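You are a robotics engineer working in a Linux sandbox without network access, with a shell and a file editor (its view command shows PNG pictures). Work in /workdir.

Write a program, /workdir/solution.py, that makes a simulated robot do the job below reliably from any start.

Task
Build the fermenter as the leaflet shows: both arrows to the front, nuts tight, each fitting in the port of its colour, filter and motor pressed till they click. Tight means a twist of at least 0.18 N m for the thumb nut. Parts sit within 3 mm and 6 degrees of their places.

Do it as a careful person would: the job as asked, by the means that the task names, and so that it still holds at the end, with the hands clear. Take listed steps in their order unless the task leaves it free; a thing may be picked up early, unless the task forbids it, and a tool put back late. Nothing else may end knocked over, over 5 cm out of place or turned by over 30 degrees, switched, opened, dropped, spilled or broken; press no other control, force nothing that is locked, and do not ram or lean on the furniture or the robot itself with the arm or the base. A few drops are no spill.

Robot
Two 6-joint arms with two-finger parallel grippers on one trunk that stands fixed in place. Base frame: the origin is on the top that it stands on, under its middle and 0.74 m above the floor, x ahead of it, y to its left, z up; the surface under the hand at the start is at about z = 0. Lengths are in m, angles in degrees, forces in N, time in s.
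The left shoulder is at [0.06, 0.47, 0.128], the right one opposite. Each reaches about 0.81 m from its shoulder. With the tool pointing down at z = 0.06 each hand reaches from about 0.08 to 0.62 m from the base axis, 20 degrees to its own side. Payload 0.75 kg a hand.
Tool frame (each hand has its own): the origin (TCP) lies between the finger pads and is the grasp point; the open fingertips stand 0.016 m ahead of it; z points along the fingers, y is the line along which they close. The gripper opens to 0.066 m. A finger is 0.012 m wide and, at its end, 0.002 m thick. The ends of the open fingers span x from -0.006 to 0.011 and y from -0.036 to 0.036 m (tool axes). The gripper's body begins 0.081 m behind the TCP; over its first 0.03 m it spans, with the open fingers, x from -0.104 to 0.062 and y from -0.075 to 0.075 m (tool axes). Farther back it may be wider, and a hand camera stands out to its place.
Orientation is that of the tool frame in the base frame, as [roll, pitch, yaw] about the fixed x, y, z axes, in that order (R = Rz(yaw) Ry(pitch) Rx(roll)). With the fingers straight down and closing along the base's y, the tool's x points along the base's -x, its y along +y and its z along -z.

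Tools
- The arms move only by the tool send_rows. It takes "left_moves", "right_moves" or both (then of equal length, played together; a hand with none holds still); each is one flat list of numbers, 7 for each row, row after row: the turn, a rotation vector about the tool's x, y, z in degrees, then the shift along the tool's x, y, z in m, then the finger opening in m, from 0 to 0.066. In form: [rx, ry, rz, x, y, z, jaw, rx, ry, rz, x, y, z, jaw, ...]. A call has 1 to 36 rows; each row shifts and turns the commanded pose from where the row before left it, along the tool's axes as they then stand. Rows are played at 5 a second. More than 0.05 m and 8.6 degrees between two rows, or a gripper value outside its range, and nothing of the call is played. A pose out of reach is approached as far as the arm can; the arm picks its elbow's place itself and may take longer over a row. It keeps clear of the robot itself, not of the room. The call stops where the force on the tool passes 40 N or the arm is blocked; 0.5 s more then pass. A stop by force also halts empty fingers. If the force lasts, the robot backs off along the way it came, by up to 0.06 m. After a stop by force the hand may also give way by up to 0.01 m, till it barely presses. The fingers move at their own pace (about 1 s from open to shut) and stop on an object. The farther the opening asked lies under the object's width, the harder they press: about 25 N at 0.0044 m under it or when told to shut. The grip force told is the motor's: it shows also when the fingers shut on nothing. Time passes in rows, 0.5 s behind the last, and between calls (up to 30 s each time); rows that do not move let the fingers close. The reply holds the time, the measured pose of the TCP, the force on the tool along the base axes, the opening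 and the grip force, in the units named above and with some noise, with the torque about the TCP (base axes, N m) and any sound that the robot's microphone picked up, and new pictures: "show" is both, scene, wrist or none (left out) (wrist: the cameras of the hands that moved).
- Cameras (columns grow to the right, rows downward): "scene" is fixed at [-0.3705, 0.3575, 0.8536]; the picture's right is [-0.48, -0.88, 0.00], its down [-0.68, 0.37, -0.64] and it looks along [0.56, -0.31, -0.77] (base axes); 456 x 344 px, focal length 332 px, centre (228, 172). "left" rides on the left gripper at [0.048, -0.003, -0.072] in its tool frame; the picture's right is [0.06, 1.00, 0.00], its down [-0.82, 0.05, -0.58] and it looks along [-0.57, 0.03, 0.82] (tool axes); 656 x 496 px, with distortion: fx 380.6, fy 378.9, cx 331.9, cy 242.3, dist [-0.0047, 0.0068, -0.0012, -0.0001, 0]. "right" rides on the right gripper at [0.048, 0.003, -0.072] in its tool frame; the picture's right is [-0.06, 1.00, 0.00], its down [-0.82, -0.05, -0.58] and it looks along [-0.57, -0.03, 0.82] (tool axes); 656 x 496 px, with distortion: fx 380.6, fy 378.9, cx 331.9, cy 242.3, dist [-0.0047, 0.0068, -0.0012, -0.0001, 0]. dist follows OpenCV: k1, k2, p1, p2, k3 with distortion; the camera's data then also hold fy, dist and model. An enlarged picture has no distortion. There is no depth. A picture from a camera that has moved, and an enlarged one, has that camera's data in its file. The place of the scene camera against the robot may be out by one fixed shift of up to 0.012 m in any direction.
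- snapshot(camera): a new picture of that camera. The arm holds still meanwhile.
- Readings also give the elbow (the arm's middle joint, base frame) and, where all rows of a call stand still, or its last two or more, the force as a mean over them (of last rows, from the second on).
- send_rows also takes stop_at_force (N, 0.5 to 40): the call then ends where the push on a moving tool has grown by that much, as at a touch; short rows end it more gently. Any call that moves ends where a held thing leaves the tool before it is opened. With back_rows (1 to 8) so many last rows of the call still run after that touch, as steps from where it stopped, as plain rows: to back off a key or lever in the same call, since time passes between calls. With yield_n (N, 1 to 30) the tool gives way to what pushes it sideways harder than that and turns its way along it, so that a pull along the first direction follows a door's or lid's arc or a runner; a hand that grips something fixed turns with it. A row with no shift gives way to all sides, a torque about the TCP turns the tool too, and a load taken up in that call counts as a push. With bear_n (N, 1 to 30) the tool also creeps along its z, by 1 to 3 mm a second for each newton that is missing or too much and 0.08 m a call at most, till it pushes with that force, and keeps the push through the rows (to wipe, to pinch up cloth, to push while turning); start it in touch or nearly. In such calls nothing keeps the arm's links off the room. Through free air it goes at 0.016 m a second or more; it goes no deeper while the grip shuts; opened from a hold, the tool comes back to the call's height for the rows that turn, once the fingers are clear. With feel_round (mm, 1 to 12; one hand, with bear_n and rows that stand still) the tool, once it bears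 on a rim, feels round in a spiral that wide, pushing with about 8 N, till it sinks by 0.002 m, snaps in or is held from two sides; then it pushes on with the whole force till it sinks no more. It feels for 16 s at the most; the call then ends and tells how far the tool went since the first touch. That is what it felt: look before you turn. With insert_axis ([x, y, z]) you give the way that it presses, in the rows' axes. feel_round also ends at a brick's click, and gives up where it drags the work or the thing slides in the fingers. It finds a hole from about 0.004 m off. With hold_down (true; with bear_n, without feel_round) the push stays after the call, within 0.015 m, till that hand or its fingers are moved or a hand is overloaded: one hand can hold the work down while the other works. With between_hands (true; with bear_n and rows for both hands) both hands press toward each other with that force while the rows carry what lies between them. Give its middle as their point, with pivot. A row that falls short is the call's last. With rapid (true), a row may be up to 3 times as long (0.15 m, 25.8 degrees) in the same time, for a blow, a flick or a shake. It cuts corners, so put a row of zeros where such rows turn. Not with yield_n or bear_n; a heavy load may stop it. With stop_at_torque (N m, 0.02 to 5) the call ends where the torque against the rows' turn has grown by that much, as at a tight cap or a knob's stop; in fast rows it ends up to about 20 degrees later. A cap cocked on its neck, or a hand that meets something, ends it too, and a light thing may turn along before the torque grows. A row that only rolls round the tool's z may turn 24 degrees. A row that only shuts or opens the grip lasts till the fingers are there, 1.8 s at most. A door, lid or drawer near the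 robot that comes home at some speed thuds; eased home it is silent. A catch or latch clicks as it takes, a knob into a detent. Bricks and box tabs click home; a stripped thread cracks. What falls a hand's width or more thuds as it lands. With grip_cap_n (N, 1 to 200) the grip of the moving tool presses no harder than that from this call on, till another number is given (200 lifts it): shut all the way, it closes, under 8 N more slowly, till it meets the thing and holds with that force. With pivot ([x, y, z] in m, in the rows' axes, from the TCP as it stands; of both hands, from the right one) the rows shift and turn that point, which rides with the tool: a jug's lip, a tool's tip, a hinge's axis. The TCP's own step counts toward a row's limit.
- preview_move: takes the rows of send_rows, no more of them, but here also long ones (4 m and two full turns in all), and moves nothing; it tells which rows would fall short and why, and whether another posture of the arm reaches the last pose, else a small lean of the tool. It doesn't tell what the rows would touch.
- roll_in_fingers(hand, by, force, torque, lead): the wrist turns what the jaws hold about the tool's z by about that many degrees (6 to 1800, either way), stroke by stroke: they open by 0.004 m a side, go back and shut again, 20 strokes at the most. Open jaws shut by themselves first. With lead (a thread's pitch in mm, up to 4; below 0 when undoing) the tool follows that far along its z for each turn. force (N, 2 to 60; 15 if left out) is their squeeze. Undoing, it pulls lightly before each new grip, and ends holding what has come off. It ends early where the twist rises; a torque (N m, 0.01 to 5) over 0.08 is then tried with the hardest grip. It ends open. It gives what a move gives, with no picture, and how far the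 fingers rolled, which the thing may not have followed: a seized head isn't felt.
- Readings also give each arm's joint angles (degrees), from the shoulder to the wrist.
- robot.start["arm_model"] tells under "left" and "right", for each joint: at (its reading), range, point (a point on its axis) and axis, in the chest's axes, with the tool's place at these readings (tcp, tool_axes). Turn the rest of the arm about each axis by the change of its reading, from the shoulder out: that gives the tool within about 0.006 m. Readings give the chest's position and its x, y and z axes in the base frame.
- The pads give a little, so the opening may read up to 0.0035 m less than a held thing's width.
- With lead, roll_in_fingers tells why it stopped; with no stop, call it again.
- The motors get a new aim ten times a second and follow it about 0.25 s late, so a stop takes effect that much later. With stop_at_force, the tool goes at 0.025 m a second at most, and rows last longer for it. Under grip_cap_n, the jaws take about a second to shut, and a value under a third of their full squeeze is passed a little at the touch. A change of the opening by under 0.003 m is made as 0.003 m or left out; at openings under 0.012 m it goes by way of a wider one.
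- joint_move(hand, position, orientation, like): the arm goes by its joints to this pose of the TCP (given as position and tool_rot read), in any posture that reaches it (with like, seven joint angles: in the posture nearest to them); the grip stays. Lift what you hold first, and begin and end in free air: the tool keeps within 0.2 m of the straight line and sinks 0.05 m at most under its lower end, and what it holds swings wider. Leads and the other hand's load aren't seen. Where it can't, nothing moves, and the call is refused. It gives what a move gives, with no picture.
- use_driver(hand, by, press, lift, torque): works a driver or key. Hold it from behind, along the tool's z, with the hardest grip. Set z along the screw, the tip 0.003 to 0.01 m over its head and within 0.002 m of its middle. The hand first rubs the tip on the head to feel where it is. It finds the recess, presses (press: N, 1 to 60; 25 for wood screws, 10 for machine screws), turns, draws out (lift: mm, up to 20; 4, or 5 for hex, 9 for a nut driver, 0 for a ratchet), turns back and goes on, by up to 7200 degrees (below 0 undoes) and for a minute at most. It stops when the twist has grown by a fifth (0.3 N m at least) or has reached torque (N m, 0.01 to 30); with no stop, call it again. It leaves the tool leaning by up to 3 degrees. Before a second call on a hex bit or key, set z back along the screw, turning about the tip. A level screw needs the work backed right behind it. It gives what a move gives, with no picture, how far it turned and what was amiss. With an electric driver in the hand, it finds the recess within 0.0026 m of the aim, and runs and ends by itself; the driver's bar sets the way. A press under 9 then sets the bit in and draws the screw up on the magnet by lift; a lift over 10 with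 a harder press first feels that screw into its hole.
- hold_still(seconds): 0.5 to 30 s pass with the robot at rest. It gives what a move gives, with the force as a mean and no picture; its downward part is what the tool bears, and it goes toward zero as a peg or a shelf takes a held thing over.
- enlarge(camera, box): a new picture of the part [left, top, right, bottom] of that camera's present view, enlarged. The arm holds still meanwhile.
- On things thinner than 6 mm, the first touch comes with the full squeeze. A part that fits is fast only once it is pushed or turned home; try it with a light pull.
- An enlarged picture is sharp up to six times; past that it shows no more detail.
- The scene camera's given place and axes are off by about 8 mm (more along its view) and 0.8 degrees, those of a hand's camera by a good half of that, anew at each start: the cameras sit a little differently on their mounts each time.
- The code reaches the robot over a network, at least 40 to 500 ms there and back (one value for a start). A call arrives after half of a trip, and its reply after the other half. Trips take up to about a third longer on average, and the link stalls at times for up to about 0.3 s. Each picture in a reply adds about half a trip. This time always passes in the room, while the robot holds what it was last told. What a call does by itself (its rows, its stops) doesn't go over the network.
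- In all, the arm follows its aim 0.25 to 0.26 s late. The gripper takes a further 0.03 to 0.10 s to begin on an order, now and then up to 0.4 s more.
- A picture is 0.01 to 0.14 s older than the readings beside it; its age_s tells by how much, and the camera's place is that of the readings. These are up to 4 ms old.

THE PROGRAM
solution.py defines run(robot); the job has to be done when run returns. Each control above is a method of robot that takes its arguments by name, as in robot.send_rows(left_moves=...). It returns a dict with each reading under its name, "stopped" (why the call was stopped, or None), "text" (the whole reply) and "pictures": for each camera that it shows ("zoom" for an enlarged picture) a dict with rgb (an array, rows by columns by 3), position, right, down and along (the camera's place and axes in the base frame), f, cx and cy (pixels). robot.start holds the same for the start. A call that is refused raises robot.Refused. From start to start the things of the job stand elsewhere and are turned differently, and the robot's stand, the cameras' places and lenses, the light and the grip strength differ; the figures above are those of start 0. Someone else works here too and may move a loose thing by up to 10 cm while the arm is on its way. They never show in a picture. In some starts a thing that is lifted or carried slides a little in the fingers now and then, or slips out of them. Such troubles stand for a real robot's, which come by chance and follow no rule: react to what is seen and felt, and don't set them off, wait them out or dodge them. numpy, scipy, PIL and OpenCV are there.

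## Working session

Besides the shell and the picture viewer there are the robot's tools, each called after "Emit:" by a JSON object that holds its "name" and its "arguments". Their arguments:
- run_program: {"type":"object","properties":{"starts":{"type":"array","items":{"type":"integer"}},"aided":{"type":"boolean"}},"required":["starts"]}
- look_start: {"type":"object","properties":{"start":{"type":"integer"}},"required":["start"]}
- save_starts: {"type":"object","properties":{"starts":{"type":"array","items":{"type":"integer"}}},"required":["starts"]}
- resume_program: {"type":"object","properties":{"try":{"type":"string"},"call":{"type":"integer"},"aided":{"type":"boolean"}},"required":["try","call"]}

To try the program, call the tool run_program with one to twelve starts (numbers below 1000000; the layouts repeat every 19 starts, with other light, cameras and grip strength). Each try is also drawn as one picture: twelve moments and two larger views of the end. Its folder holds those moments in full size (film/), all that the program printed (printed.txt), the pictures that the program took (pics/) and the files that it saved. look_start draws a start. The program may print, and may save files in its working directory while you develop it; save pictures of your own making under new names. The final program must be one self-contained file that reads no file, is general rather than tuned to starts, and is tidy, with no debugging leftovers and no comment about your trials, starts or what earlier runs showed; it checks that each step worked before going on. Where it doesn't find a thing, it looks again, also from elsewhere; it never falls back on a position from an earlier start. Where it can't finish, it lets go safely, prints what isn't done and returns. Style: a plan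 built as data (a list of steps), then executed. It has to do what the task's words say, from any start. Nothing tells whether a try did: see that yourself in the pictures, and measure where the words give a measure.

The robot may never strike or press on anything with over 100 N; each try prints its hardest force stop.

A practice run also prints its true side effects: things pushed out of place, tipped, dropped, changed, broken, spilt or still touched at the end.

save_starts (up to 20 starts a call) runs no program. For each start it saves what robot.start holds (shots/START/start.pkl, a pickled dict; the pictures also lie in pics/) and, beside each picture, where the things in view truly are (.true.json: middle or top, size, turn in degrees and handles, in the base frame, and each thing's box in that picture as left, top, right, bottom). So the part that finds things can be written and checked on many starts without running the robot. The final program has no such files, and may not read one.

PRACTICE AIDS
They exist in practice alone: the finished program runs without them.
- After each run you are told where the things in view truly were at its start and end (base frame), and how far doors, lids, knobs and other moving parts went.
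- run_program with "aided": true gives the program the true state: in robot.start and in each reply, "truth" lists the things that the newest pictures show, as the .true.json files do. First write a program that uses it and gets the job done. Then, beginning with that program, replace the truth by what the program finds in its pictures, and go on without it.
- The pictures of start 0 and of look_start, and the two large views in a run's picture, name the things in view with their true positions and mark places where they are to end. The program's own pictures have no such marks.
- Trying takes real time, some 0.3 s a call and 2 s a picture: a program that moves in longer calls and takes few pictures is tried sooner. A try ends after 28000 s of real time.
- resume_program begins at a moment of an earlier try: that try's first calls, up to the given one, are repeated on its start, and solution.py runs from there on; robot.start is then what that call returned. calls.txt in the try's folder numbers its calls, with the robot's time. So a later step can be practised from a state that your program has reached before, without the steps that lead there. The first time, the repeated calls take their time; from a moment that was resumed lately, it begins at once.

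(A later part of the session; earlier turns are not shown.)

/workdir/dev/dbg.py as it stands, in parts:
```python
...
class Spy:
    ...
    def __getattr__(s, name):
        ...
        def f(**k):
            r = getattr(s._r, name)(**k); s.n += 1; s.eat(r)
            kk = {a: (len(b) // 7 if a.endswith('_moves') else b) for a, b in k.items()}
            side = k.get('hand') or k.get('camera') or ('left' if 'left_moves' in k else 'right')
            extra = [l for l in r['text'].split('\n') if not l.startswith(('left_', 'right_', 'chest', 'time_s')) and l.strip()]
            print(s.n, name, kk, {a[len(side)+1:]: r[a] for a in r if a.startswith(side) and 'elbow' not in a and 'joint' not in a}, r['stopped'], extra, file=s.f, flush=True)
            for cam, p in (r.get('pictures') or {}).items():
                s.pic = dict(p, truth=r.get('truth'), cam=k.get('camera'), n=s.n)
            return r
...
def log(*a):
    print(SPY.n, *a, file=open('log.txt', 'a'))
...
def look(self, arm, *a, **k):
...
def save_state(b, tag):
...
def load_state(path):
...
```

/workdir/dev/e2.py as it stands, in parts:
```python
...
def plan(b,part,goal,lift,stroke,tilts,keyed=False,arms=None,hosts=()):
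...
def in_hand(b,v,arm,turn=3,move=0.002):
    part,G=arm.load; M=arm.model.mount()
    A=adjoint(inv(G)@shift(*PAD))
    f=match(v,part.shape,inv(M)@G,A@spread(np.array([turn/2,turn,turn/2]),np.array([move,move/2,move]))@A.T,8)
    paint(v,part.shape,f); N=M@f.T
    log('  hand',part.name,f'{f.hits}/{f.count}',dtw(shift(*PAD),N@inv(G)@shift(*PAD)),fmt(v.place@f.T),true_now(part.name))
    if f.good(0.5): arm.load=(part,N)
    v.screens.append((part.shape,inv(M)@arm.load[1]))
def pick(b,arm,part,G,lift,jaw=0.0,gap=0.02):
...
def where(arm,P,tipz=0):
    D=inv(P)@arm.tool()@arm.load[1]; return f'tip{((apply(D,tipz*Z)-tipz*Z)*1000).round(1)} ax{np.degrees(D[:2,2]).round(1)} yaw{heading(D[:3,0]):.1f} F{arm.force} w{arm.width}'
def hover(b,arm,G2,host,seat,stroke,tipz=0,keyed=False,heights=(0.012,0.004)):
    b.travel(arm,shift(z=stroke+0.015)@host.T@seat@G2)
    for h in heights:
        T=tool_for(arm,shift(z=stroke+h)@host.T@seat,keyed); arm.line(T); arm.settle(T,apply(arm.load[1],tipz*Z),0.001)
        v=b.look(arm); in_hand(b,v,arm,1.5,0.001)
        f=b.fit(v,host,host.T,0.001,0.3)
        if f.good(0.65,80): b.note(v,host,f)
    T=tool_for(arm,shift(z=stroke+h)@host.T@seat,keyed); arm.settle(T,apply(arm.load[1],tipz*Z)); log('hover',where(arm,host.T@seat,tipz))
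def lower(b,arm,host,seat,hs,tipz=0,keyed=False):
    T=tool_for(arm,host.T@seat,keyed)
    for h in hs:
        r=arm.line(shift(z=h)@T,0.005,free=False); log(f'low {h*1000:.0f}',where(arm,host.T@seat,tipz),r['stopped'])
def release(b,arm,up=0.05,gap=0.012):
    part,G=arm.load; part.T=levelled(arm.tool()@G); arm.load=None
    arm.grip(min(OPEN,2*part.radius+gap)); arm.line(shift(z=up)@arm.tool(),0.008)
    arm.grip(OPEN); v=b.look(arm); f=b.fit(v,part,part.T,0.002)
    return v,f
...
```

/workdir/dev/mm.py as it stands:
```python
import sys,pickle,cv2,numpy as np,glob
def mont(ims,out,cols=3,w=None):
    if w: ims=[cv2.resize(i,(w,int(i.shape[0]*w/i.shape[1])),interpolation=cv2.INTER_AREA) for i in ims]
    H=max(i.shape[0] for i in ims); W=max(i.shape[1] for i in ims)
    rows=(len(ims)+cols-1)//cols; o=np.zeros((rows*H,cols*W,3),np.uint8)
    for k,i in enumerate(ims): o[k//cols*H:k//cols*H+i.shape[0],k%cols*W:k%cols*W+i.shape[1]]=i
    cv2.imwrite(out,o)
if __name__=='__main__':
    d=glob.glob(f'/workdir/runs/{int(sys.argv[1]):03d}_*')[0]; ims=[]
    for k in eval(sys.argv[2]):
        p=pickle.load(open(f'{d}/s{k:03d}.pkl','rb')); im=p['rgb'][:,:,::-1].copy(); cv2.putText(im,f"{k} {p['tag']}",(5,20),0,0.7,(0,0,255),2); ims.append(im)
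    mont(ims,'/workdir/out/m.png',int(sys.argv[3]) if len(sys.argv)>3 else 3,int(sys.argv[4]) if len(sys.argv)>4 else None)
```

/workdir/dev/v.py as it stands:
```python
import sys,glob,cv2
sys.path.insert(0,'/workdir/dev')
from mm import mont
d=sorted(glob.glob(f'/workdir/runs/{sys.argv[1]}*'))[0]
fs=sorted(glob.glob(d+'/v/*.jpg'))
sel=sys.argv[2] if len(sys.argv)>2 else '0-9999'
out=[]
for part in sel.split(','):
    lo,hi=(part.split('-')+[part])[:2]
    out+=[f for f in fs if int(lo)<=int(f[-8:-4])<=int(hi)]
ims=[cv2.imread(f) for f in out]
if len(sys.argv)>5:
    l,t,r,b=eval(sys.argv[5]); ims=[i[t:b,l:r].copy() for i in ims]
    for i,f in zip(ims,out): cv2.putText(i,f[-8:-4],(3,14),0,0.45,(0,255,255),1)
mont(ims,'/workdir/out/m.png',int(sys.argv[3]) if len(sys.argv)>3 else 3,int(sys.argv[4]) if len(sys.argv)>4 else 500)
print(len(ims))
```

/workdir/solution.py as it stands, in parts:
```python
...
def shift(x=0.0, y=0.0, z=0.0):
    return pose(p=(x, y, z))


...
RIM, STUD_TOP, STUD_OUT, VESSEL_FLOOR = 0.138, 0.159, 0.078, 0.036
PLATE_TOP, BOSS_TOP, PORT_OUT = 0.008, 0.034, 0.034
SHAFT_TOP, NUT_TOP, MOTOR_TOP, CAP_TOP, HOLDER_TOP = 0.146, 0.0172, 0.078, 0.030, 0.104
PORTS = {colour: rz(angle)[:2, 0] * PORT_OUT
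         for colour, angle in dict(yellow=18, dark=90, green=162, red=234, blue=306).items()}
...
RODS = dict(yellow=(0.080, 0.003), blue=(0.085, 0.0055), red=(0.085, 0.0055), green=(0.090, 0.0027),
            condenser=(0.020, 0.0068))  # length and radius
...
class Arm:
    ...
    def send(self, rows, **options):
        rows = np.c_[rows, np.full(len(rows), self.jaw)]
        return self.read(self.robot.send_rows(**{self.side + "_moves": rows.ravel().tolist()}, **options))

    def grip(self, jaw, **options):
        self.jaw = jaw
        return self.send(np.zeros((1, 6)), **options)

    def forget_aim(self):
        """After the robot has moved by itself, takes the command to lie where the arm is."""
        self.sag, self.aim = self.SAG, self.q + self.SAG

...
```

View /workdir/out/m.png

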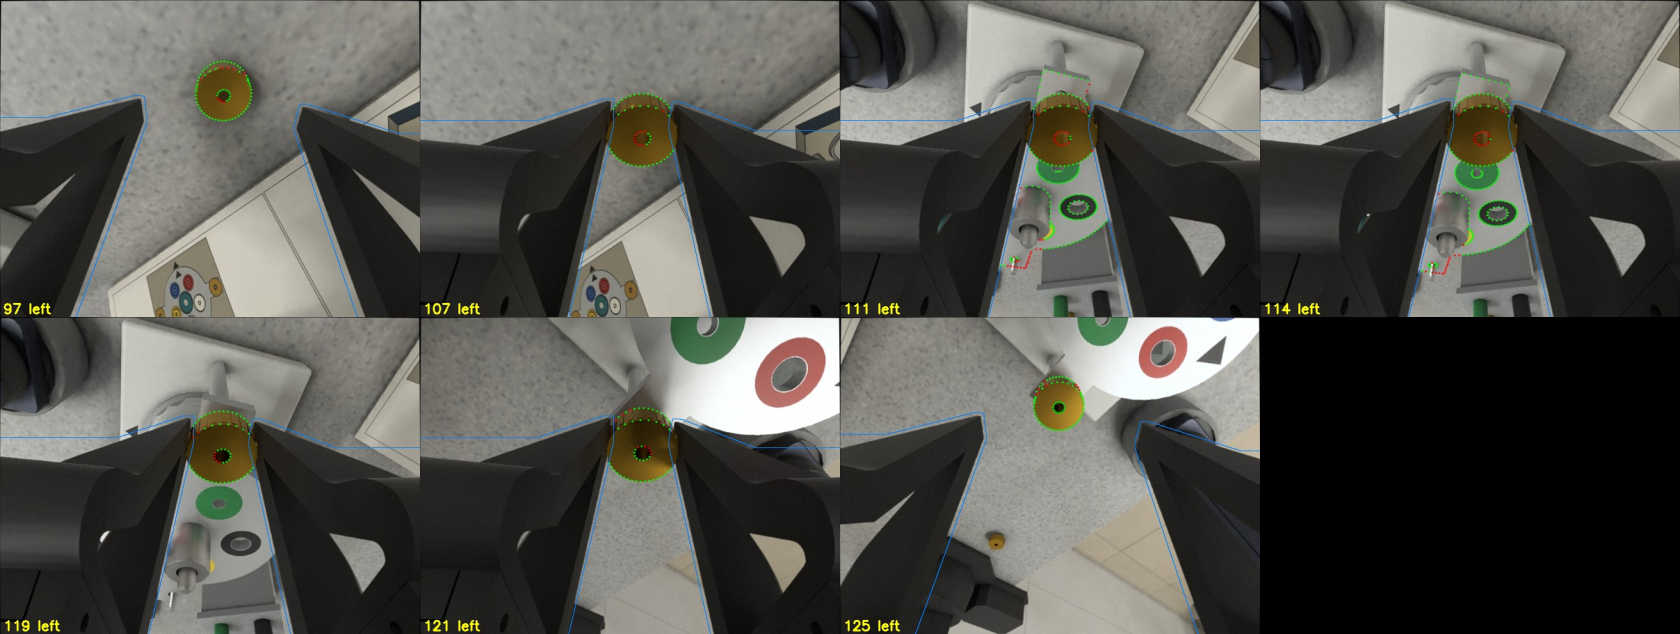

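```bash
cd /workdir && cat > dev/e3.py <<'E'
@guard
def run():
    b=load_state('/workdir/runs/013_start14/state_nl.pkl'); SPY.n=119; th=b.things
    plate=th['plate']; arm=b.arms[0]; seat=shift(-STUD_OUT,0,PLATE_TOP)
    def roll(to,step=23,**k):
        d=to-arm.q[5]; n=int(np.ceil(abs(d)/step))
        r=arm.send(np.tile([0,0,d/n,0,0,0],(n,1)),**k)
        log(f'roll {to:.0f} q5={arm.q[5]:.1f}',where(arm,plate.T@seat),r['left_torque'],r['left_grasp_force'],r['stopped']); return r
    for to in (30,60,90,120,150): roll(to)
    for k in range(9):
        arm.grip(0.036); roll(-150); arm.grip(0,grip_cap_n=10)
        r=roll(150,stop_at_torque=0.1)
        if k%2: in_hand(b,b.look(arm),arm)
        if r['stopped']: break
    in_hand(b,b.look(arm),arm); save_state(b,'snug')
    arm.grip(0.036); roll(-60); arm.grip(0,grip_cap_n=200)
    for k in range(12):
        r=roll(arm.q[5]+2)
        if abs(r['left_torque'][2])>0.35: break
    in_hand(b,b.look(arm),arm)
    arm.forget_aim()
    release(b,arm); save_state(b,'nut')
E
cat src/*.py dev/dbg.py dev/e2.py dev/e3.py > solution.py
```

```text
(no output)
```

Emit:
{"name": "resume_program", "arguments": {"try": "013_start14", "call": 119, "aided": true}}

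```text
start 14: the program ran to its end; ended at 303 s after 54 calls; force stops 0; side effects: none; picture: runs/014_start14/film.png
truly, at the start (base frame, m): stirrer shaft middle [0.218, 0.132, 0.073], turned 1.0 degrees; head plate middle [0.049, 0.161, 0.017], turned 16.0 degrees; acidity probe middle [0.351, -0.355, 0.082], turned -63.0 degrees; oxygen probe middle [0.326, -0.306, 0.082], turned -63.0 degrees; temperature probe middle [0.276, -0.332, 0.084], turned -63.0 degrees; air pipe middle [0.251, -0.283, 0.079], turned -63.0 degrees; condenser middle [0.301, -0.257, 0.131], turned -63.0 degrees; thumb nut middle [0.038, 0.314, 0.009], turned -43.0 degrees; thumb nut middle [0.27, 0.23, 0.009], turned 177.0 degrees; air filter middle [0.301, -0.381, 0.122], turned 117.0 degrees; stirrer motor middle [0.065, -0.276, 0.018], turned 156.0 degrees; probe holder middle [0.301, -0.319, 0.057], turned -63.0 degrees; reagent jar cap middle [0.548, 0.56, 0.098], turned -75.0 degrees; reagent jar middle [0.548, 0.56, 0.052], turned -75.0 degrees; leaflet middle [0.432, 0.197, 0.133], turned -90.0 degrees; fermenter stand middle [0.168, -0.05, 0.079], turned -90.0 degrees
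truly, at the end (base frame, m): stirrer shaft middle [0.169, -0.051, 0.109], turned -22.0 degrees; head plate middle [0.168, -0.05, 0.155], turned -91.0 degrees; acidity probe middle [0.351, -0.355, 0.082], turned -63.0 degrees; air pipe middle [0.251, -0.283, 0.079], turned -63.0 degrees; condenser middle [0.301, -0.257, 0.131], turned -63.0 degrees; thumb nut middle [0.038, 0.314, 0.009], turned -43.0 degrees; thumb nut middle [0.168, 0.028, 0.154], turned 82.0 degrees; stirrer motor middle [0.065, -0.276, 0.018], turned 156.0 degrees; fermenter stand middle [0.168, -0.05, 0.079], turned -90.0 degrees; leaflet middle [0.432, 0.197, 0.133], turned -90.0 degrees; probe holder middle [0.301, -0.319, 0.057], turned -63.0 degrees; glass slide carton middle [0.548, -0.63, 0.014], turned -83.0 degrees
```

```bash
cd /workdir && sed 's/(\[0.038, 0.314, 0.009\], -43.0, 0, \[0.0, 0.017\]), //' runs/014*/log.txt; grep -v '\[\]$' runs/014*/calls.log | grep -v snapshot | cut -c1-400 | head -5
```

```text
120 roll 30 q5=29.2 tip[-0.2 -0.7  5.8] ax[ 0.9 -0.6] yaw35.5 F[ 0.8 -1.4  6.1] w0.026 [0.28, 0.43, 0.04] 32.0 None
121 roll 60 q5=60.1 tip[-0.  -0.1  5.5] ax[ 0.2 -1.8] yaw4.7 F[ 2.1 -5.9 10.4] w0.026 [0.41, 0.39, 0.06] 32.0 None
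122 roll 90 q5=90.0 tip[0.4 0.2 5.3] ax[-0.9 -2.6] yaw-25.3 F[ 2.3 -5.9  9.5] w0.026 [0.41, 0.27, 0.05] 31.8 None
123 roll 120 q5=120.1 tip[0.9 0.1 5.1] ax[-2.3 -2.7] yaw-55.4 F[ 2.2 -8.3 10.2] w0.026 [0.27, 0.18, 0.05] 31.5 None
124 roll 150 q5=149.9 tip[ 1.2 -0.2  5. ] ax[-3.5 -2.1] yaw-85.2 F[ 1.4 -4.7  3.7] w0.026 [0.2, 0.07, 0.01] 31.7 None
126 roll -150 q5=-149.1 tip[-0.5 -0.7  1.9] ax[-3.7  0.2] yaw-146.3 F[-1.   5.7 -0.6] w0.0361 [-0.19, -0.18, -0.04] 0.2 None
128 roll 150 q5=149.3 tip[ 0.1 -1.2  1. ] ax[-3.1 -1.9] yaw-84.6 F[-0.7  6.5  0.1] w0.0246 [-0.29, 0.1, 0.05] 8.4 None
130 roll -150 q5=-149.6 tip[-0.6 -1.3  0.9] ax[-3.7  0.4] yaw-145.8 F[ 0.8 -0.1  0.6] w0.0356 [-0.08, -0.07, 0.0] 0.0 None
132 roll 150 q5=149.7 tip[ 0.4 -1.   0.7] ax[-2.9 -1.9] yaw-85.0 F[-0.9  3.3  0.2] w0.026 [-0.15, -0.09, 0.04] 8.5 None
133   hand second nut 47/54 [-0.4 -2.   0.   1.2 -0.1 -3.1] p[168.8  27.6 150.4] ax[-0.3  1.7] yaw-175.9 [([0.168, 0.028, 0.158], 124.0, 0, [0.15, 0.167])]
135 roll -150 q5=-149.5 tip[ 0.2 -0.8  3.1] ax[-1.5  0.4] yaw-145.8 F[ 2.  -6.5  3.4] w0.0361 [0.24, 0.05, -0.03] 0.0 None
137 roll 150 q5=149.5 tip[-0.3 -1.7  2.1] ax[-1.3  0. ] yaw-85.0 F[-0.4  0.6  1.7] w0.0246 [-0.3, 0.05, 0.04] 9.5 None
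139 roll -150 q5=-149.6 tip[-0.  -1.   1.2] ax[-1.2  0.4] yaw-145.8 F[ 1.1  0.7 -1.3] w0.0356 [-0.17, 0.03, -0.01] 0.2 None
141 roll 150 q5=149.5 tip[ 1.1 -0.   1.2] ax[-1.8 -0. ] yaw-84.8 F[  2.8 -12.6   6.7] w0.0246 [0.3, 0.07, 0.0] 8.8 None
142   hand second nut 46/53 [-0.2  0.1  0.  -0.3  0.1 -1. ] p[168.7  27.8 148.9] ax[-0.1  1.8] yaw-175.5 [([0.168, 0.028, 0.157], -111.0, 0, [0.148, 0.165])]
144 roll -150 q5=-149.0 tip[-0.4 -1.1  2.4] ax[-1.3  0.7] yaw-146.3 F[ 2.3 -6.1  3. ] w0.0356 [0.2, 0.18, 0.0] 0.1 None
146 roll 150 q5=149.5 tip[ 0.6 -0.8  2. ] ax[-1.9 -0. ] yaw-84.9 F[ 0.8 -1.4 -0.3] w0.026 [-0.13, -0.09, 0.03] 9.2 None
148 roll -150 q5=-149.7 tip[-0.6 -0.5  2.4] ax[-1.2  0.7] yaw-145.6 F[ 0.8 -5.7  2.3] w0.0361 [0.2, 0.1, 0.01] 0.1 None
150 roll 150 q5=149.4 tip[ 0.1 -1.2  2.5] ax[-1.8  0.1] yaw-84.8 F[ 1.  -2.5 -0.4] w0.0246 [-0.26, -0.02, 0.03] 9.0 None
151   hand second nut 45/52 [-0.1  0.4 -0.   1.2 -0.   1.5] p[168.7  27.6 147.5] ax[-0.3  2. ] yaw-175.5 [([0.168, 0.028, 0.155], 23.0, 0, [0.147, 0.164])]
153 roll -150 q5=-149.5 tip[ 0.6 -1.7  1.1] ax[-1.6  0.9] yaw-145.9 F[ 1.3 -3.4  0.5] w0.0356 [0.02, 0.09, -0.01] 0.1 None
155 roll 150 q5=130.9 tip[1.9 2.6 1.2] ax[-2.4 -0.8] yaw-66.1 F[ 0.6 -1.4 -0.2] w0.0255 [0.05, 0.1, -0.03] 10.5 stopped in row 14 (left hand): the torque grew by the amount asked; the commanded pose is now the measured one
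156   hand second nut 44/55 [-0.2 -0.   0.  -2.4  0.4  0.1] p[169.4  27.5 147.4] ax[-0.7  2.4] yaw-156.7 [([0.168, 0.028, 0.154], 96.0, 0, [0.146, 0.163])]
156 STATE snug
158 roll -60 q5=-59.7 tip[-0.8  1.8  1. ] ax[-0.1  0.5] yaw124.5 F[-1.3  6.2 -1.1] w0.0364 [-0.09, 0.01, -0.01] 0.0 None
160 roll -58 q5=-59.4 tip[0.2 1.1 1.4] ax[-0.2  0.5] yaw124.1 F[-0.2 -0.5  1. ] w0.0241 [0.34, -0.01, 0.18] 32.2 None
161 roll -57 q5=-57.6 tip[0.2 1.  1.4] ax[-0.2  0.5] yaw122.3 F[-1.9  1.  -0.5] w0.0241 [0.28, -0.06, 0.19] 31.9 None
162 roll -56 q5=-55.7 tip[0.3 0.9 1.4] ax[-0.2  0.4] yaw120.4 F[-0.8  0.8  0. ] w0.0241 [0.19, -0.02, 0.21] 32.1 None
163 roll -54 q5=-53.8 tip[0.4 1.  1.4] ax[-0.2  0.3] yaw118.4 F[-0.2 -1.7 -0.1] w0.0241 [0.23, -0.08, 0.23] 32.4 None
164 roll -52 q5=-51.7 tip[0.4 1.  1.4] ax[-0.2  0.3] yaw116.4 F[-0.9 -1.7 -0.1] w0.0241 [0.31, -0.07, 0.22] 32.0 None
165 roll -50 q5=-50.1 tip[0.5 0.9 1.4] ax[-0.1  0.3] yaw114.7 F[-0.3 -1.  -1.1] w0.0241 [0.21, -0.03, 0.29] 32.1 None
166 roll -48 q5=-48.2 tip[0.5 0.9 1.4] ax[-0.2  0.4] yaw112.9 F[-0.4 -0.2  0.3] w0.0241 [0.03, -0.08, 0.35] 32.0 None
167 roll -46 q5=-46.1 tip[0.5 0.7 1.4] ax[-0.2  0.4] yaw110.8 F[-0.3  1.1  0.3] w0.0241 [-0.06, -0.14, 0.32] 31.1 None
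168 roll -44 q5=-44.5 tip[0.6 0.7 1.3] ax[-0.2  0.4] yaw109.2 F[-0.9  0.1 -0.1] w0.0241 [0.04, -0.15, 0.38] 32.2 None
169   hand second nut 42/52 [ 0.3  0.8 -0.   2.1 -0.3  1.4] p[167.6  28.4 146.3] ax[ 1.2 -0. ] yaw18.1 [([0.168, 0.028, 0.154], 83.0, 0, [0.146, 0.163])]
173   fit second nut 63/82 p[167.6  29.  146.4] ax[ 0. -0.] yaw18.6 d [ 0.1  0.3 -0. ] [([0.168, 0.028, 0.154], 82.0, 0, [0.146, 0.163])]
173 STATE nut
120 send_rows {'left_moves': 2} {'position': [0.1704, 0.0341, 0.176], 'tool_rot': [-179.0, 1.0, 75.7], 'contact_force': [0.8, -1.4, 6.1], 'torque': [0.28, 0.43, 0.04], 'width': 0.026, 'grasp_force': 32.0} None ["left joints allow a turn about the tool's z of: [140.0, -200.0]"]
121 send_rows {'left_moves': 2} {'position': [0.171, 0.0339, 0.1757], 'tool_rot': [-179.8, 1.4, 44.9], 'contact_force': [2.1, -5.9, 10.4], 'torque': [0.41, 0.39, 0.06], 'width': 0.026, 'grasp_force': 32.0} None ["left joints allow a turn about the tool's z of: [110.0, -230.0]"]
122 send_rows {'left_moves': 2} {'position': [0.1713, 0.0335, 0.1755], 'tool_rot': [179.4, 1.2, 14.9], 'contact_force': [2.3, -5.9, 9.5], 'torque': [0.41, 0.27, 0.05], 'width': 0.026, 'grasp_force': 31.8} None ["left joints allow a turn about the tool's z of: [80.0, -260.0]"]
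123 send_rows {'left_moves': 2} {'position': [0.1712, 0.033, 0.1753], 'tool_rot': [178.7, 0.7, -15.2], 'contact_force': [2.2, -8.3, 10.2], 'torque': [0.27, 0.18, 0.05], 'width': 0.026, 'grasp_force': 31.5} None ["left joints allow a turn about the tool's z of: [50.0, -290.0]"]
124 send_rows {'left_moves': 2} {'position': [0.1709, 0.0327, 0.1752], 'tool_rot': [178.5, -0.1, -45.0], 'contact_force': [1.4, -4.7, 3.7], 'torque': [0.2, 0.07, 0.01], 'width': 0.026, 'grasp_force': 31.7} None ["left joints allow a turn about the tool's z of: [20.0, -320.0]"]
```

```bash
cd /workdir && sed -i "s/('left_', 'right_', 'chest', 'time_s')/('left', 'right', 'chest', 'time_s')/" dev/dbg.py && cat > dev/e3.py <<'E'
@guard
def run():
    b=load_state('/workdir/runs/014_start14/state_nut.pkl'); SPY.n=173; th=b.things
    plate=th['plate']
    for n in ('yellow','blue','red','condenser','green','filter'):
        part=th[n]; L=RODS[n][0] if n in RODS else 0
        seat=shift(*PORTS[dict(condenser='dark',filter='green').get(n,n)],PLATE_TOP+(CAP_TOP if n=='filter' else 0)); stroke=L or 0.01
        arm,G,G2=plan(b,part,plate.T@seat,stroke+0.015,stroke,(0,5,10,15,20),arms=b.arms[1:])
        pick(b,arm,part,G,stroke+0.015,gap=0.012)
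        hover(b,arm,G2,plate,seat,stroke,-L); save_state(b,n+'h')
        lower(b,arm,plate,seat,[stroke-0.004,stroke-0.012]+([0.01] if L>0.05 else [])+[0,-0.005]+([-0.009,-0.013,-0.017] if n=='filter' else []),-L)
        in_hand(b,b.look(arm),arm)
        release(b,arm,gap=0.008); save_state(b,n)
E
cat src/*.py dev/dbg.py dev/e2.py dev/e3.py > solution.py
```

```text
(no output)
```

Emit:
{"name": "resume_program", "arguments": {"try": "014_start14", "call": 173, "aided": true}}

```text
start 14: the program ran to its end; ended at 303 s after 0 calls; force stops 0; side effects: none; picture: runs/015_start14/film.png
truly, at the start (base frame, m): stirrer shaft middle [0.218, 0.132, 0.073], turned 1.0 degrees; head plate middle [0.049, 0.161, 0.017], turned 16.0 degrees; acidity probe middle [0.351, -0.355, 0.082], turned -63.0 degrees; oxygen probe middle [0.326, -0.306, 0.082], turned -63.0 degrees; temperature probe middle [0.276, -0.332, 0.084], turned -63.0 degrees; air pipe middle [0.251, -0.283, 0.079], turned -63.0 degrees; condenser middle [0.301, -0.257, 0.131], turned -63.0 degrees; thumb nut middle [0.038, 0.314, 0.009], turned -43.0 degrees; thumb nut middle [0.27, 0.23, 0.009], turned 177.0 degrees; air filter middle [0.301, -0.381, 0.122], turned 117.0 degrees; stirrer motor middle [0.065, -0.276, 0.018], turned 156.0 degrees; probe holder middle [0.301, -0.319, 0.057], turned -63.0 degrees; reagent jar cap middle [0.548, 0.56, 0.098], turned -75.0 degrees; reagent jar middle [0.548, 0.56, 0.052], turned -75.0 degrees; leaflet middle [0.432, 0.197, 0.133], turned -90.0 degrees; fermenter stand middle [0.168, -0.05, 0.079], turned -90.0 degrees
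truly, at the end (base frame, m): stirrer shaft middle [0.169, -0.051, 0.109], turned -22.0 degrees; head plate middle [0.168, -0.05, 0.155], turned -91.0 degrees; acidity probe middle [0.351, -0.355, 0.082], turned -63.0 degrees; air pipe middle [0.251, -0.283, 0.079], turned -63.0 degrees; condenser middle [0.301, -0.257, 0.131], turned -63.0 degrees; thumb nut middle [0.038, 0.314, 0.009], turned -43.0 degrees; thumb nut middle [0.168, 0.028, 0.154], turned 82.0 degrees; stirrer motor middle [0.065, -0.276, 0.018], turned 156.0 degrees; fermenter stand middle [0.168, -0.05, 0.079], turned -90.0 degrees; leaflet middle [0.432, 0.197, 0.133], turned -90.0 degrees; probe holder middle [0.301, -0.319, 0.057], turned -63.0 degrees; glass slide carton middle [0.548, -0.63, 0.014], turned -83.0 degrees
EXC
```

```bash
cd /workdir && sed 's/ yaw[-0-9.]*//; s/  */ /g' runs/015*/log.txt; grep -v '\[\]$' runs/015*/calls.log | grep -v snapshot | cut -c1-400 | head -5
```

```text
173 Traceback (most recent call last):
 File "solution.py", line 1138, in run
 try: f()
 ~^^
 File "solution.py", line 1148, in run
 arm,G,G2=plan(b,part,plate.T@seat,stroke+0.015,stroke,(0,5,10,15,20),arms=b.arms[1:])
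 ~~~~^^^^^^^^^^^^^^^^^^^^^^^^^^^^^^^^^^^^^^^^^^^^^^^^^^^^^^^^^^^^^^^^^^^^^^^^
 File "solution.py", line 1089, in plan
 log('plan',part.name,round(best[0],2),best[1].side,best[4:]); return best[1:4]
 ~~~~^^^
IndexError: tuple index out of range
```

```bash
cd /workdir && sed -i "s/    plate=th\['plate'\]$/    plate=th['plate']; b.park(b.arms[0])/" dev/e3.py && cat src/*.py dev/dbg.py dev/e2.py dev/e3.py > solution.py
```

```text
(no output)
```

Emit:
{"name": "resume_program", "arguments": {"try": "014_start14", "call": 173, "aided": true}}

```text
start 14: the program ran to its end; ended at 499 s after 121 calls; force stops 0; side effects: none; picture: runs/016_start14/film.png
truly, at the start (base frame, m): stirrer shaft middle [0.218, 0.132, 0.073], turned 1.0 degrees; head plate middle [0.049, 0.161, 0.017], turned 16.0 degrees; acidity probe middle [0.351, -0.355, 0.082], turned -63.0 degrees; oxygen probe middle [0.326, -0.306, 0.082], turned -63.0 degrees; temperature probe middle [0.276, -0.332, 0.084], turned -63.0 degrees; air pipe middle [0.251, -0.283, 0.079], turned -63.0 degrees; condenser middle [0.301, -0.257, 0.131], turned -63.0 degrees; thumb nut middle [0.038, 0.314, 0.009], turned -43.0 degrees; thumb nut middle [0.27, 0.23, 0.009], turned 177.0 degrees; air filter middle [0.301, -0.381, 0.122], turned 117.0 degrees; stirrer motor middle [0.065, -0.276, 0.018], turned 156.0 degrees; probe holder middle [0.301, -0.319, 0.057], turned -63.0 degrees; reagent jar cap middle [0.548, 0.56, 0.098], turned -75.0 degrees; reagent jar middle [0.548, 0.56, 0.052], turned -75.0 degrees; leaflet middle [0.432, 0.197, 0.133], turned -90.0 degrees; fermenter stand middle [0.168, -0.05, 0.079], turned -90.0 degrees
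truly, at the end (base frame, m): stirrer shaft middle [0.169, -0.051, 0.109], turned -22.0 degrees; head plate middle [0.168, -0.05, 0.155], turned -91.0 degrees; acidity probe middle [0.053, -0.013, 0.009], turned -24.0 degrees; oxygen probe middle [-0.006, -0.225, 0.009], turned 147.0 degrees; temperature probe middle [0.179, -0.082, 0.127], turned -11.0 degrees; air pipe middle [0.251, -0.283, 0.079], turned -63.0 degrees; condenser middle [0.203, -0.05, 0.173], turned -30.0 degrees; thumb nut middle [0.038, 0.314, 0.009], turned -43.0 degrees; thumb nut middle [0.168, 0.028, 0.154], turned 83.0 degrees; stirrer motor middle [0.065, -0.276, 0.018], turned 156.0 degrees; fermenter stand middle [0.168, -0.05, 0.079], turned -90.0 degrees; probe holder middle [0.301, -0.319, 0.057], turned -63.0 degrees; reagent jar cap middle [0.548, 0.56, 0.098], turned -75.0 degrees; leaflet middle [0.432, 0.197, 0.133], turned -90.0 degrees; reagent jar middle [0.548, 0.56, 0.052], turned -75.0 degrees
EXC
```

```bash
cd /workdir && sed 's/ yaw[-0-9.]*//; s/  */ /g; s/ None$//' runs/016*/log.txt; grep -v '\[\]$' runs/016*/calls.log | grep -v snapshot | cut -c1-400 | head -5
```

```text
174 plan yellow 3.96 right (0, np.int64(100), np.int64(180))
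176 fit yellow 58/88 p[ 275.3 -331.7 104.7] ax[0.1 0. ] d [3.2 1.4 0.6] [([0.276, -0.332, 0.084], -63.0, 0, [0.024, 0.144])]
182 closed 0.0185
183 lifted 0.0185
184 hand yellow 41/57 [ 0. -0.6 -0. 0.1 -0.4 -0.2] p[ 274.9 -334.2 197.1] ax[-0.3 0.2] [([0.276, -0.334, 0.176], -64.0, 0, [0.116, 0.237])]
192 hand yellow 51/57 [ 0. -0.4 0. 0.1 0. 0. ] p[177.8 -82.4 238.1] ax[-0.4 -0.5] [([0.178, -0.083, 0.218], -11.0, 0, [0.158, 0.278])]
192 fit plate 225/248 p[168.3 -48.9 138.4] ax[-0.1 -0. ] d [ 0.2 0.6 -0.2] [([0.168, -0.05, 0.155], -91.0, 0, [0.138, 0.173])]
194 hand yellow 49/58 [ 0. -0.5 -0. 0.1 -0.1 0.1] p[178.8 -82.2 230.6] ax[-0.4 -0.8] [([0.179, -0.083, 0.21], -11.0, 1, [0.15, 0.27])]
194 fit plate 207/239 p[168.4 -49. 138.7] ax[-0.1 0. ] d [ 0.1 -0.1 0.4] [([0.168, -0.05, 0.155], -91.0, 0, [0.138, 0.173])]
195 hover tip[ 0.5 -0. 83.2] ax[-0.2 0.1] F[ -3.2 -10.8 -7. ] w0.0185
195 STATE yellowh
196 low 76 tip[-1.2 0.4 77.3] ax[-0. 0.] F[ 3.2 11.8 5.9] w0.0185
197 low 68 tip[-1.6 0.3 68.1] ax[-0.1 0.1] F[ 3.2 12.5 5.2] w0.0185
198 low 10 tip[-0.6 0.3 10.8] ax[-0.2 0. ] F[0.8 4.3 4.5] w0.0185
199 low 0 tip[-0.7 0.3 2.5] ax[-0. -0.1] F[2.6 8.9 4. ] w0.0185
200 low -5 tip[-0.9 0.2 0.9] ax[ 0.1 -0.1] F[4.1 7.5 6.5] w0.0185
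201 hand yellow 6/58 [ 0.1 -0.2 0. -0.3 0. -0.1] p[179. -80.7 147.4] ax[-0.4 -0.3] [([0.179, -0.082, 0.127], -11.0, 2, [0.066, 0.187])]
205 fit yellow 26/86 p[179.2 -81.2 147.6] ax[-0. -0.] d [ 0.5 -0.5 -0.1] [([0.179, -0.082, 0.127], -11.0, 0, [0.066, 0.187])]
205 STATE yellow
205 plan blue 4.64 right (0, np.int64(150), np.int64(120))
207 fit blue 58/96 p[ 325.8 -306.1 104.4] ax[ 0. -0.] d [3.6 2. 0.3] [([0.326, -0.306, 0.082], -63.0, 0, [0.019, 0.144])]
212 closed 0.0188
213 lifted 0.0188
214 hand blue 53/68 [-0.2 1.9 0. -1. -0.2 1. ] p[ 324.8 -306.8 199.3] ax[0.9 2.4] [([0.325, -0.307, 0.178], -63.0, 1, [0.115, 0.24])]
218 hand blue 60/69 [-0.2 0.1 0. -0.1 0. 0.3] p[141. -68.8 241.3] ax[0.2 0.1] [([0.142, -0.069, 0.22], -119.0, 2, [0.157, 0.283])]
218 fit plate 222/286 p[168.1 -49.4 138.6] ax[-0.1 0.1] d [-0.3 -0.3 -0.1] [([0.168, -0.05, 0.155], -91.0, 0, [0.138, 0.173])]
220 hand blue 59/69 [-0.1 0.6 0. -0.2 -0.1 0.2] p[140.4 -70.4 236.4] ax[ 0.5 -0.2] [([0.141, -0.07, 0.215], -119.0, 2, [0.152, 0.278])]
220 fit plate 203/265 p[168.1 -49.3 138.9] ax[-0. 0.1] d [-0. 0.1 0.3] [([0.168, -0.05, 0.155], -91.0, 0, [0.138, 0.173])]
223 hover tip[-0.5 0.1 89. ] ax[ 0.2 -0.3] F[ 2.6 11.2 6. ] w0.0188
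223 STATE blueh
224 low 81 tip[-0.6 -0. 83.7] ax[ 0.4 -0.2] F[1. 2.7 3.8] w0.0188
225 low 73 tip[-2.4 -0.7 83.4] ax[ 1.5 -0.3] F[ 0. 6.2 19.2] w0.0188
226 low 10 tip[-4. -0.7 26.3] ax[ 2.1 -0.5] F[-1.6 1.2 21.4] w0.0109
227 low 0 tip[-6.8 1.2 19.2] ax[ 3.1 -0.6] F[ 0.1 -0.1 23.7] w0.0109
228 low -5 tip[-7. 1.9 18.4] ax[ 3.2 -0.6] F[-0.5 0.8 32.4] w0.0109
229 hand blue 13/56 [ 0.7 -0.5 -0. -0.9 -0.2 -0.3] p[142.4 -66.5 165.1] ax[-1.5 -2.8] [([0.14, -0.07, 0.209], -117.0, 5, [0.145, 0.272])]
233 fit blue 19/96 p[140.3 -59.1 165.3] ax[ 0.1 -0.2] d [-1. 7.6 0.1] []
233 STATE blue
233 plan red 5.05 right (0, np.int64(90), np.int64(210))
235 fit red 56/94 p[ 350. -355. 103.9] ax[-0. -0.1] d [ 3.3 2.3 -0.2] [([0.351, -0.355, 0.082], -63.0, 0, [0.019, 0.144])]
239 closed 0.0185
240 lifted 0.0185
241 hand red 45/67 [-0.2 2.4 0. -0.8 -0.5 1. ] p[ 349.4 -356. 198.1] ax[2.3 1.1] [([0.35, -0.356, 0.177], -63.0, 0, [0.114, 0.239])]
248 hand red 45/67 [-0.3 -0.9 0. -0.1 -0.1 0.3] p[141.3 -26.9 242.8] ax[ 0.7 -0.4] [([0.141, -0.027, 0.221], 30.0, 2, [0.158, 0.284])]
248 fit plate 191/242 p[168.5 -48.7 138.7] ax[0. 0.1] d [ 0.5 0.6 -0.2] [([0.168, -0.05, 0.155], -91.0, 0, [0.138, 0.173])]
252 hand red 51/67 [ 0. -0.3 0. 0. -0.1 0. ] p[141.4 -28. 235. ] ax[-0. -0.2] [([0.141, -0.029, 0.214], 30.0, 2, [0.151, 0.276])]
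252 fit plate 207/254 p[168.5 -48.8 138.7] ax[0. 0.1] d [-0. -0.1 -0. ] [([0.168, -0.05, 0.155], -91.0, 0, [0.138, 0.173])]
252 hover tip[-0.3 -0.5 88.3] ax[0. 0.1] F[ 0.4 -3.4 -4.2] w0.0185
252 STATE redh
253 low 81 tip[-0.4 -0.8 83.6] ax[0.2 0.1] F[ 3.3 16.3 7. ] w0.0185
254 low 73 tip[-0.7 -1. 83.5] ax[ 1.2 -0. ] F[ 2.3 12.2 11.4] w0.0185
255 low 10 tip[-7.2 -0.4 33.2] ax[ 3.2 -0.5] F[ 0.6 0.7 20.2] w0.0106
256 low 0 tip[-8.3 -0.4 23.5] ax[ 3.2 -0.6] F[-1.1 -1.9 20.8] w0.0106
257 low -5 tip[-9.4 -0.6 22.6] ax[ 3.7 -0.6] F[-1. -6.3 19.9] w0.0106
258 hand red 13/58 [-0.7 -0.5 0. 0. -0.1 0. ] p[140. -24.4 168.7] ax[ 0.1 -3.9] [([0.141, -0.031, 0.208], 40.0, 6, [0.145, 0.272])]
262 fit red 8/97 p[154.9 -26.4 169.1] ax[-0.1 -0. ] d [15.1 -1.7 0. ] [([0.053, -0.013, 0.009], -24.0, 87, [-0.008, 0.026])]
262 STATE red
262 plan condenser 3.37 right (0, np.int64(110), np.int64(170))
264 fit condenser 44/64 p[ 300.4 -257. 103.8] ax[-0. -0.] d [ 2.8 1.9 -0.3] [([0.301, -0.257, 0.131], -63.0, 0, [0.084, 0.178])]
271 closed 0.0216
272 lifted 0.0216
273 hand condenser 33/36 [-0.4 -1.2 0. 0.8 -0.2 0.7] p[ 299.7 -258.3 133.5] ax[-0.3 -0.8] [([0.3, -0.259, 0.162], -63.0, 1, [0.115, 0.209])]
277 hand condenser 30/36 [ 0.1 -0.2 0. 0.2 -0. -0.2] p[202.7 -49.5 178.2] ax[-0.3 -0.2] [([0.203, -0.05, 0.206], -30.0, 1, [0.159, 0.253])]
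277 fit plate 226/276 p[167.9 -49.2 138.5] ax[-0. 0.3] d [-0.5 -0.5 -0.1] [([0.168, -0.05, 0.155], -91.0, 0, [0.138, 0.173])]
280 hand condenser 28/36 [ 0. -0.2 0. 0.2 0. -0.2] p[203.1 -49.3 168.8] ax[-0.3 -0.2] [([0.203, -0.049, 0.196], -30.0, 1, [0.149, 0.244])]
280 fit plate 216/259 p[168.2 -49.3 138.5] ax[-0. 0.3] d [ 0.3 -0. 0. ] [([0.168, -0.05, 0.155], -91.0, 0, [0.138, 0.173])]
285 hover tip[ 0.2 0.3 23.7] ax[ 0.1 -0.1] F[ 4.6 14.4 5.1] w0.0216
285 STATE condenserh
286 low 16 tip[-0.2 0.1 13.9] ax[-0. -0.] F[ 5.1 16.1 5.2] w0.0216
287 low 8 tip[-0.1 0.1 6.7] ax[-0. -0.] F[ 5.6 16. 3.3] w0.0216
288 low 0 tip[-0.2 0.2 -0.2] ax[ 0.1 -0.1] F[ 4.5 12.9 2.3] w0.0216
289 low -5 tip[-0.8 0.2 -0.3] ax[ 0.6 -0.2] F[ 4.9 13.1 8.2] w0.0216
290 hand condenser 19/38 [-0.8 2.8 -0. 0.2 0.1 0.2] p[201.5 -51.2 145.7] ax[0.9 1.9] [([0.203, -0.05, 0.173], -30.0, 1, [0.126, 0.221])]
294 fit condenser 21/65 p[202.5 -51.5 146.4] ax[-0. 0.1] d [ 0.1 -2.4 0.2] [([0.203, -0.05, 0.173], -30.0, 0, [0.126, 0.22])]
294 STATE condenser
294 Traceback (most recent call last):
 File "solution.py", line 1138, in run
 try: f()
 ~^^
 File "solution.py", line 1148, in run
 arm,G,G2=plan(b,part,plate.T@seat,stroke+0.015,stroke,(0,5,10,15,20),arms=b.arms[1:])
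 ~~~~^^^^^^^^^^^^^^^^^^^^^^^^^^^^^^^^^^^^^^^^^^^^^^^^^^^^^^^^^^^^^^^^^^^^^^^^
 File "solution.py", line 1089, in plan
 log('plan',part.name,round(best[0],2),best[1].side,best[4:]); return best[1:4]
 ~~~~^^^
IndexError: tuple index out of range

231 send_rows {'right_moves': 8} {'position': [0.1344, -0.0725, 0.2384], 'tool_rot': [174.9, 7.4, -152.2], 'contact_force': [-1.1, -5.9, -6.4], 'torque': [0.3, -0.15, 0.01], 'width': 0.0277, 'grasp_force': 0.0} None ['heard: thud']
260 send_rows {'right_moves': 8} {'position': [0.136, -0.0283, 0.2404], 'tool_rot': [-174.3, 7.3, -61.1], 'contact_force': [0.3, -1.1, -6.1], 'torque': [0.31, -0.07, -0.01], 'width': 0.0277, 'grasp_force': 0.0} None ['heard: thud']
```

```bash
cd /workdir && python dev/v.py 016 194,201,214,220,241,252,280,290,207 3 560 "(230,40,450,320)"
```

```text
9
```

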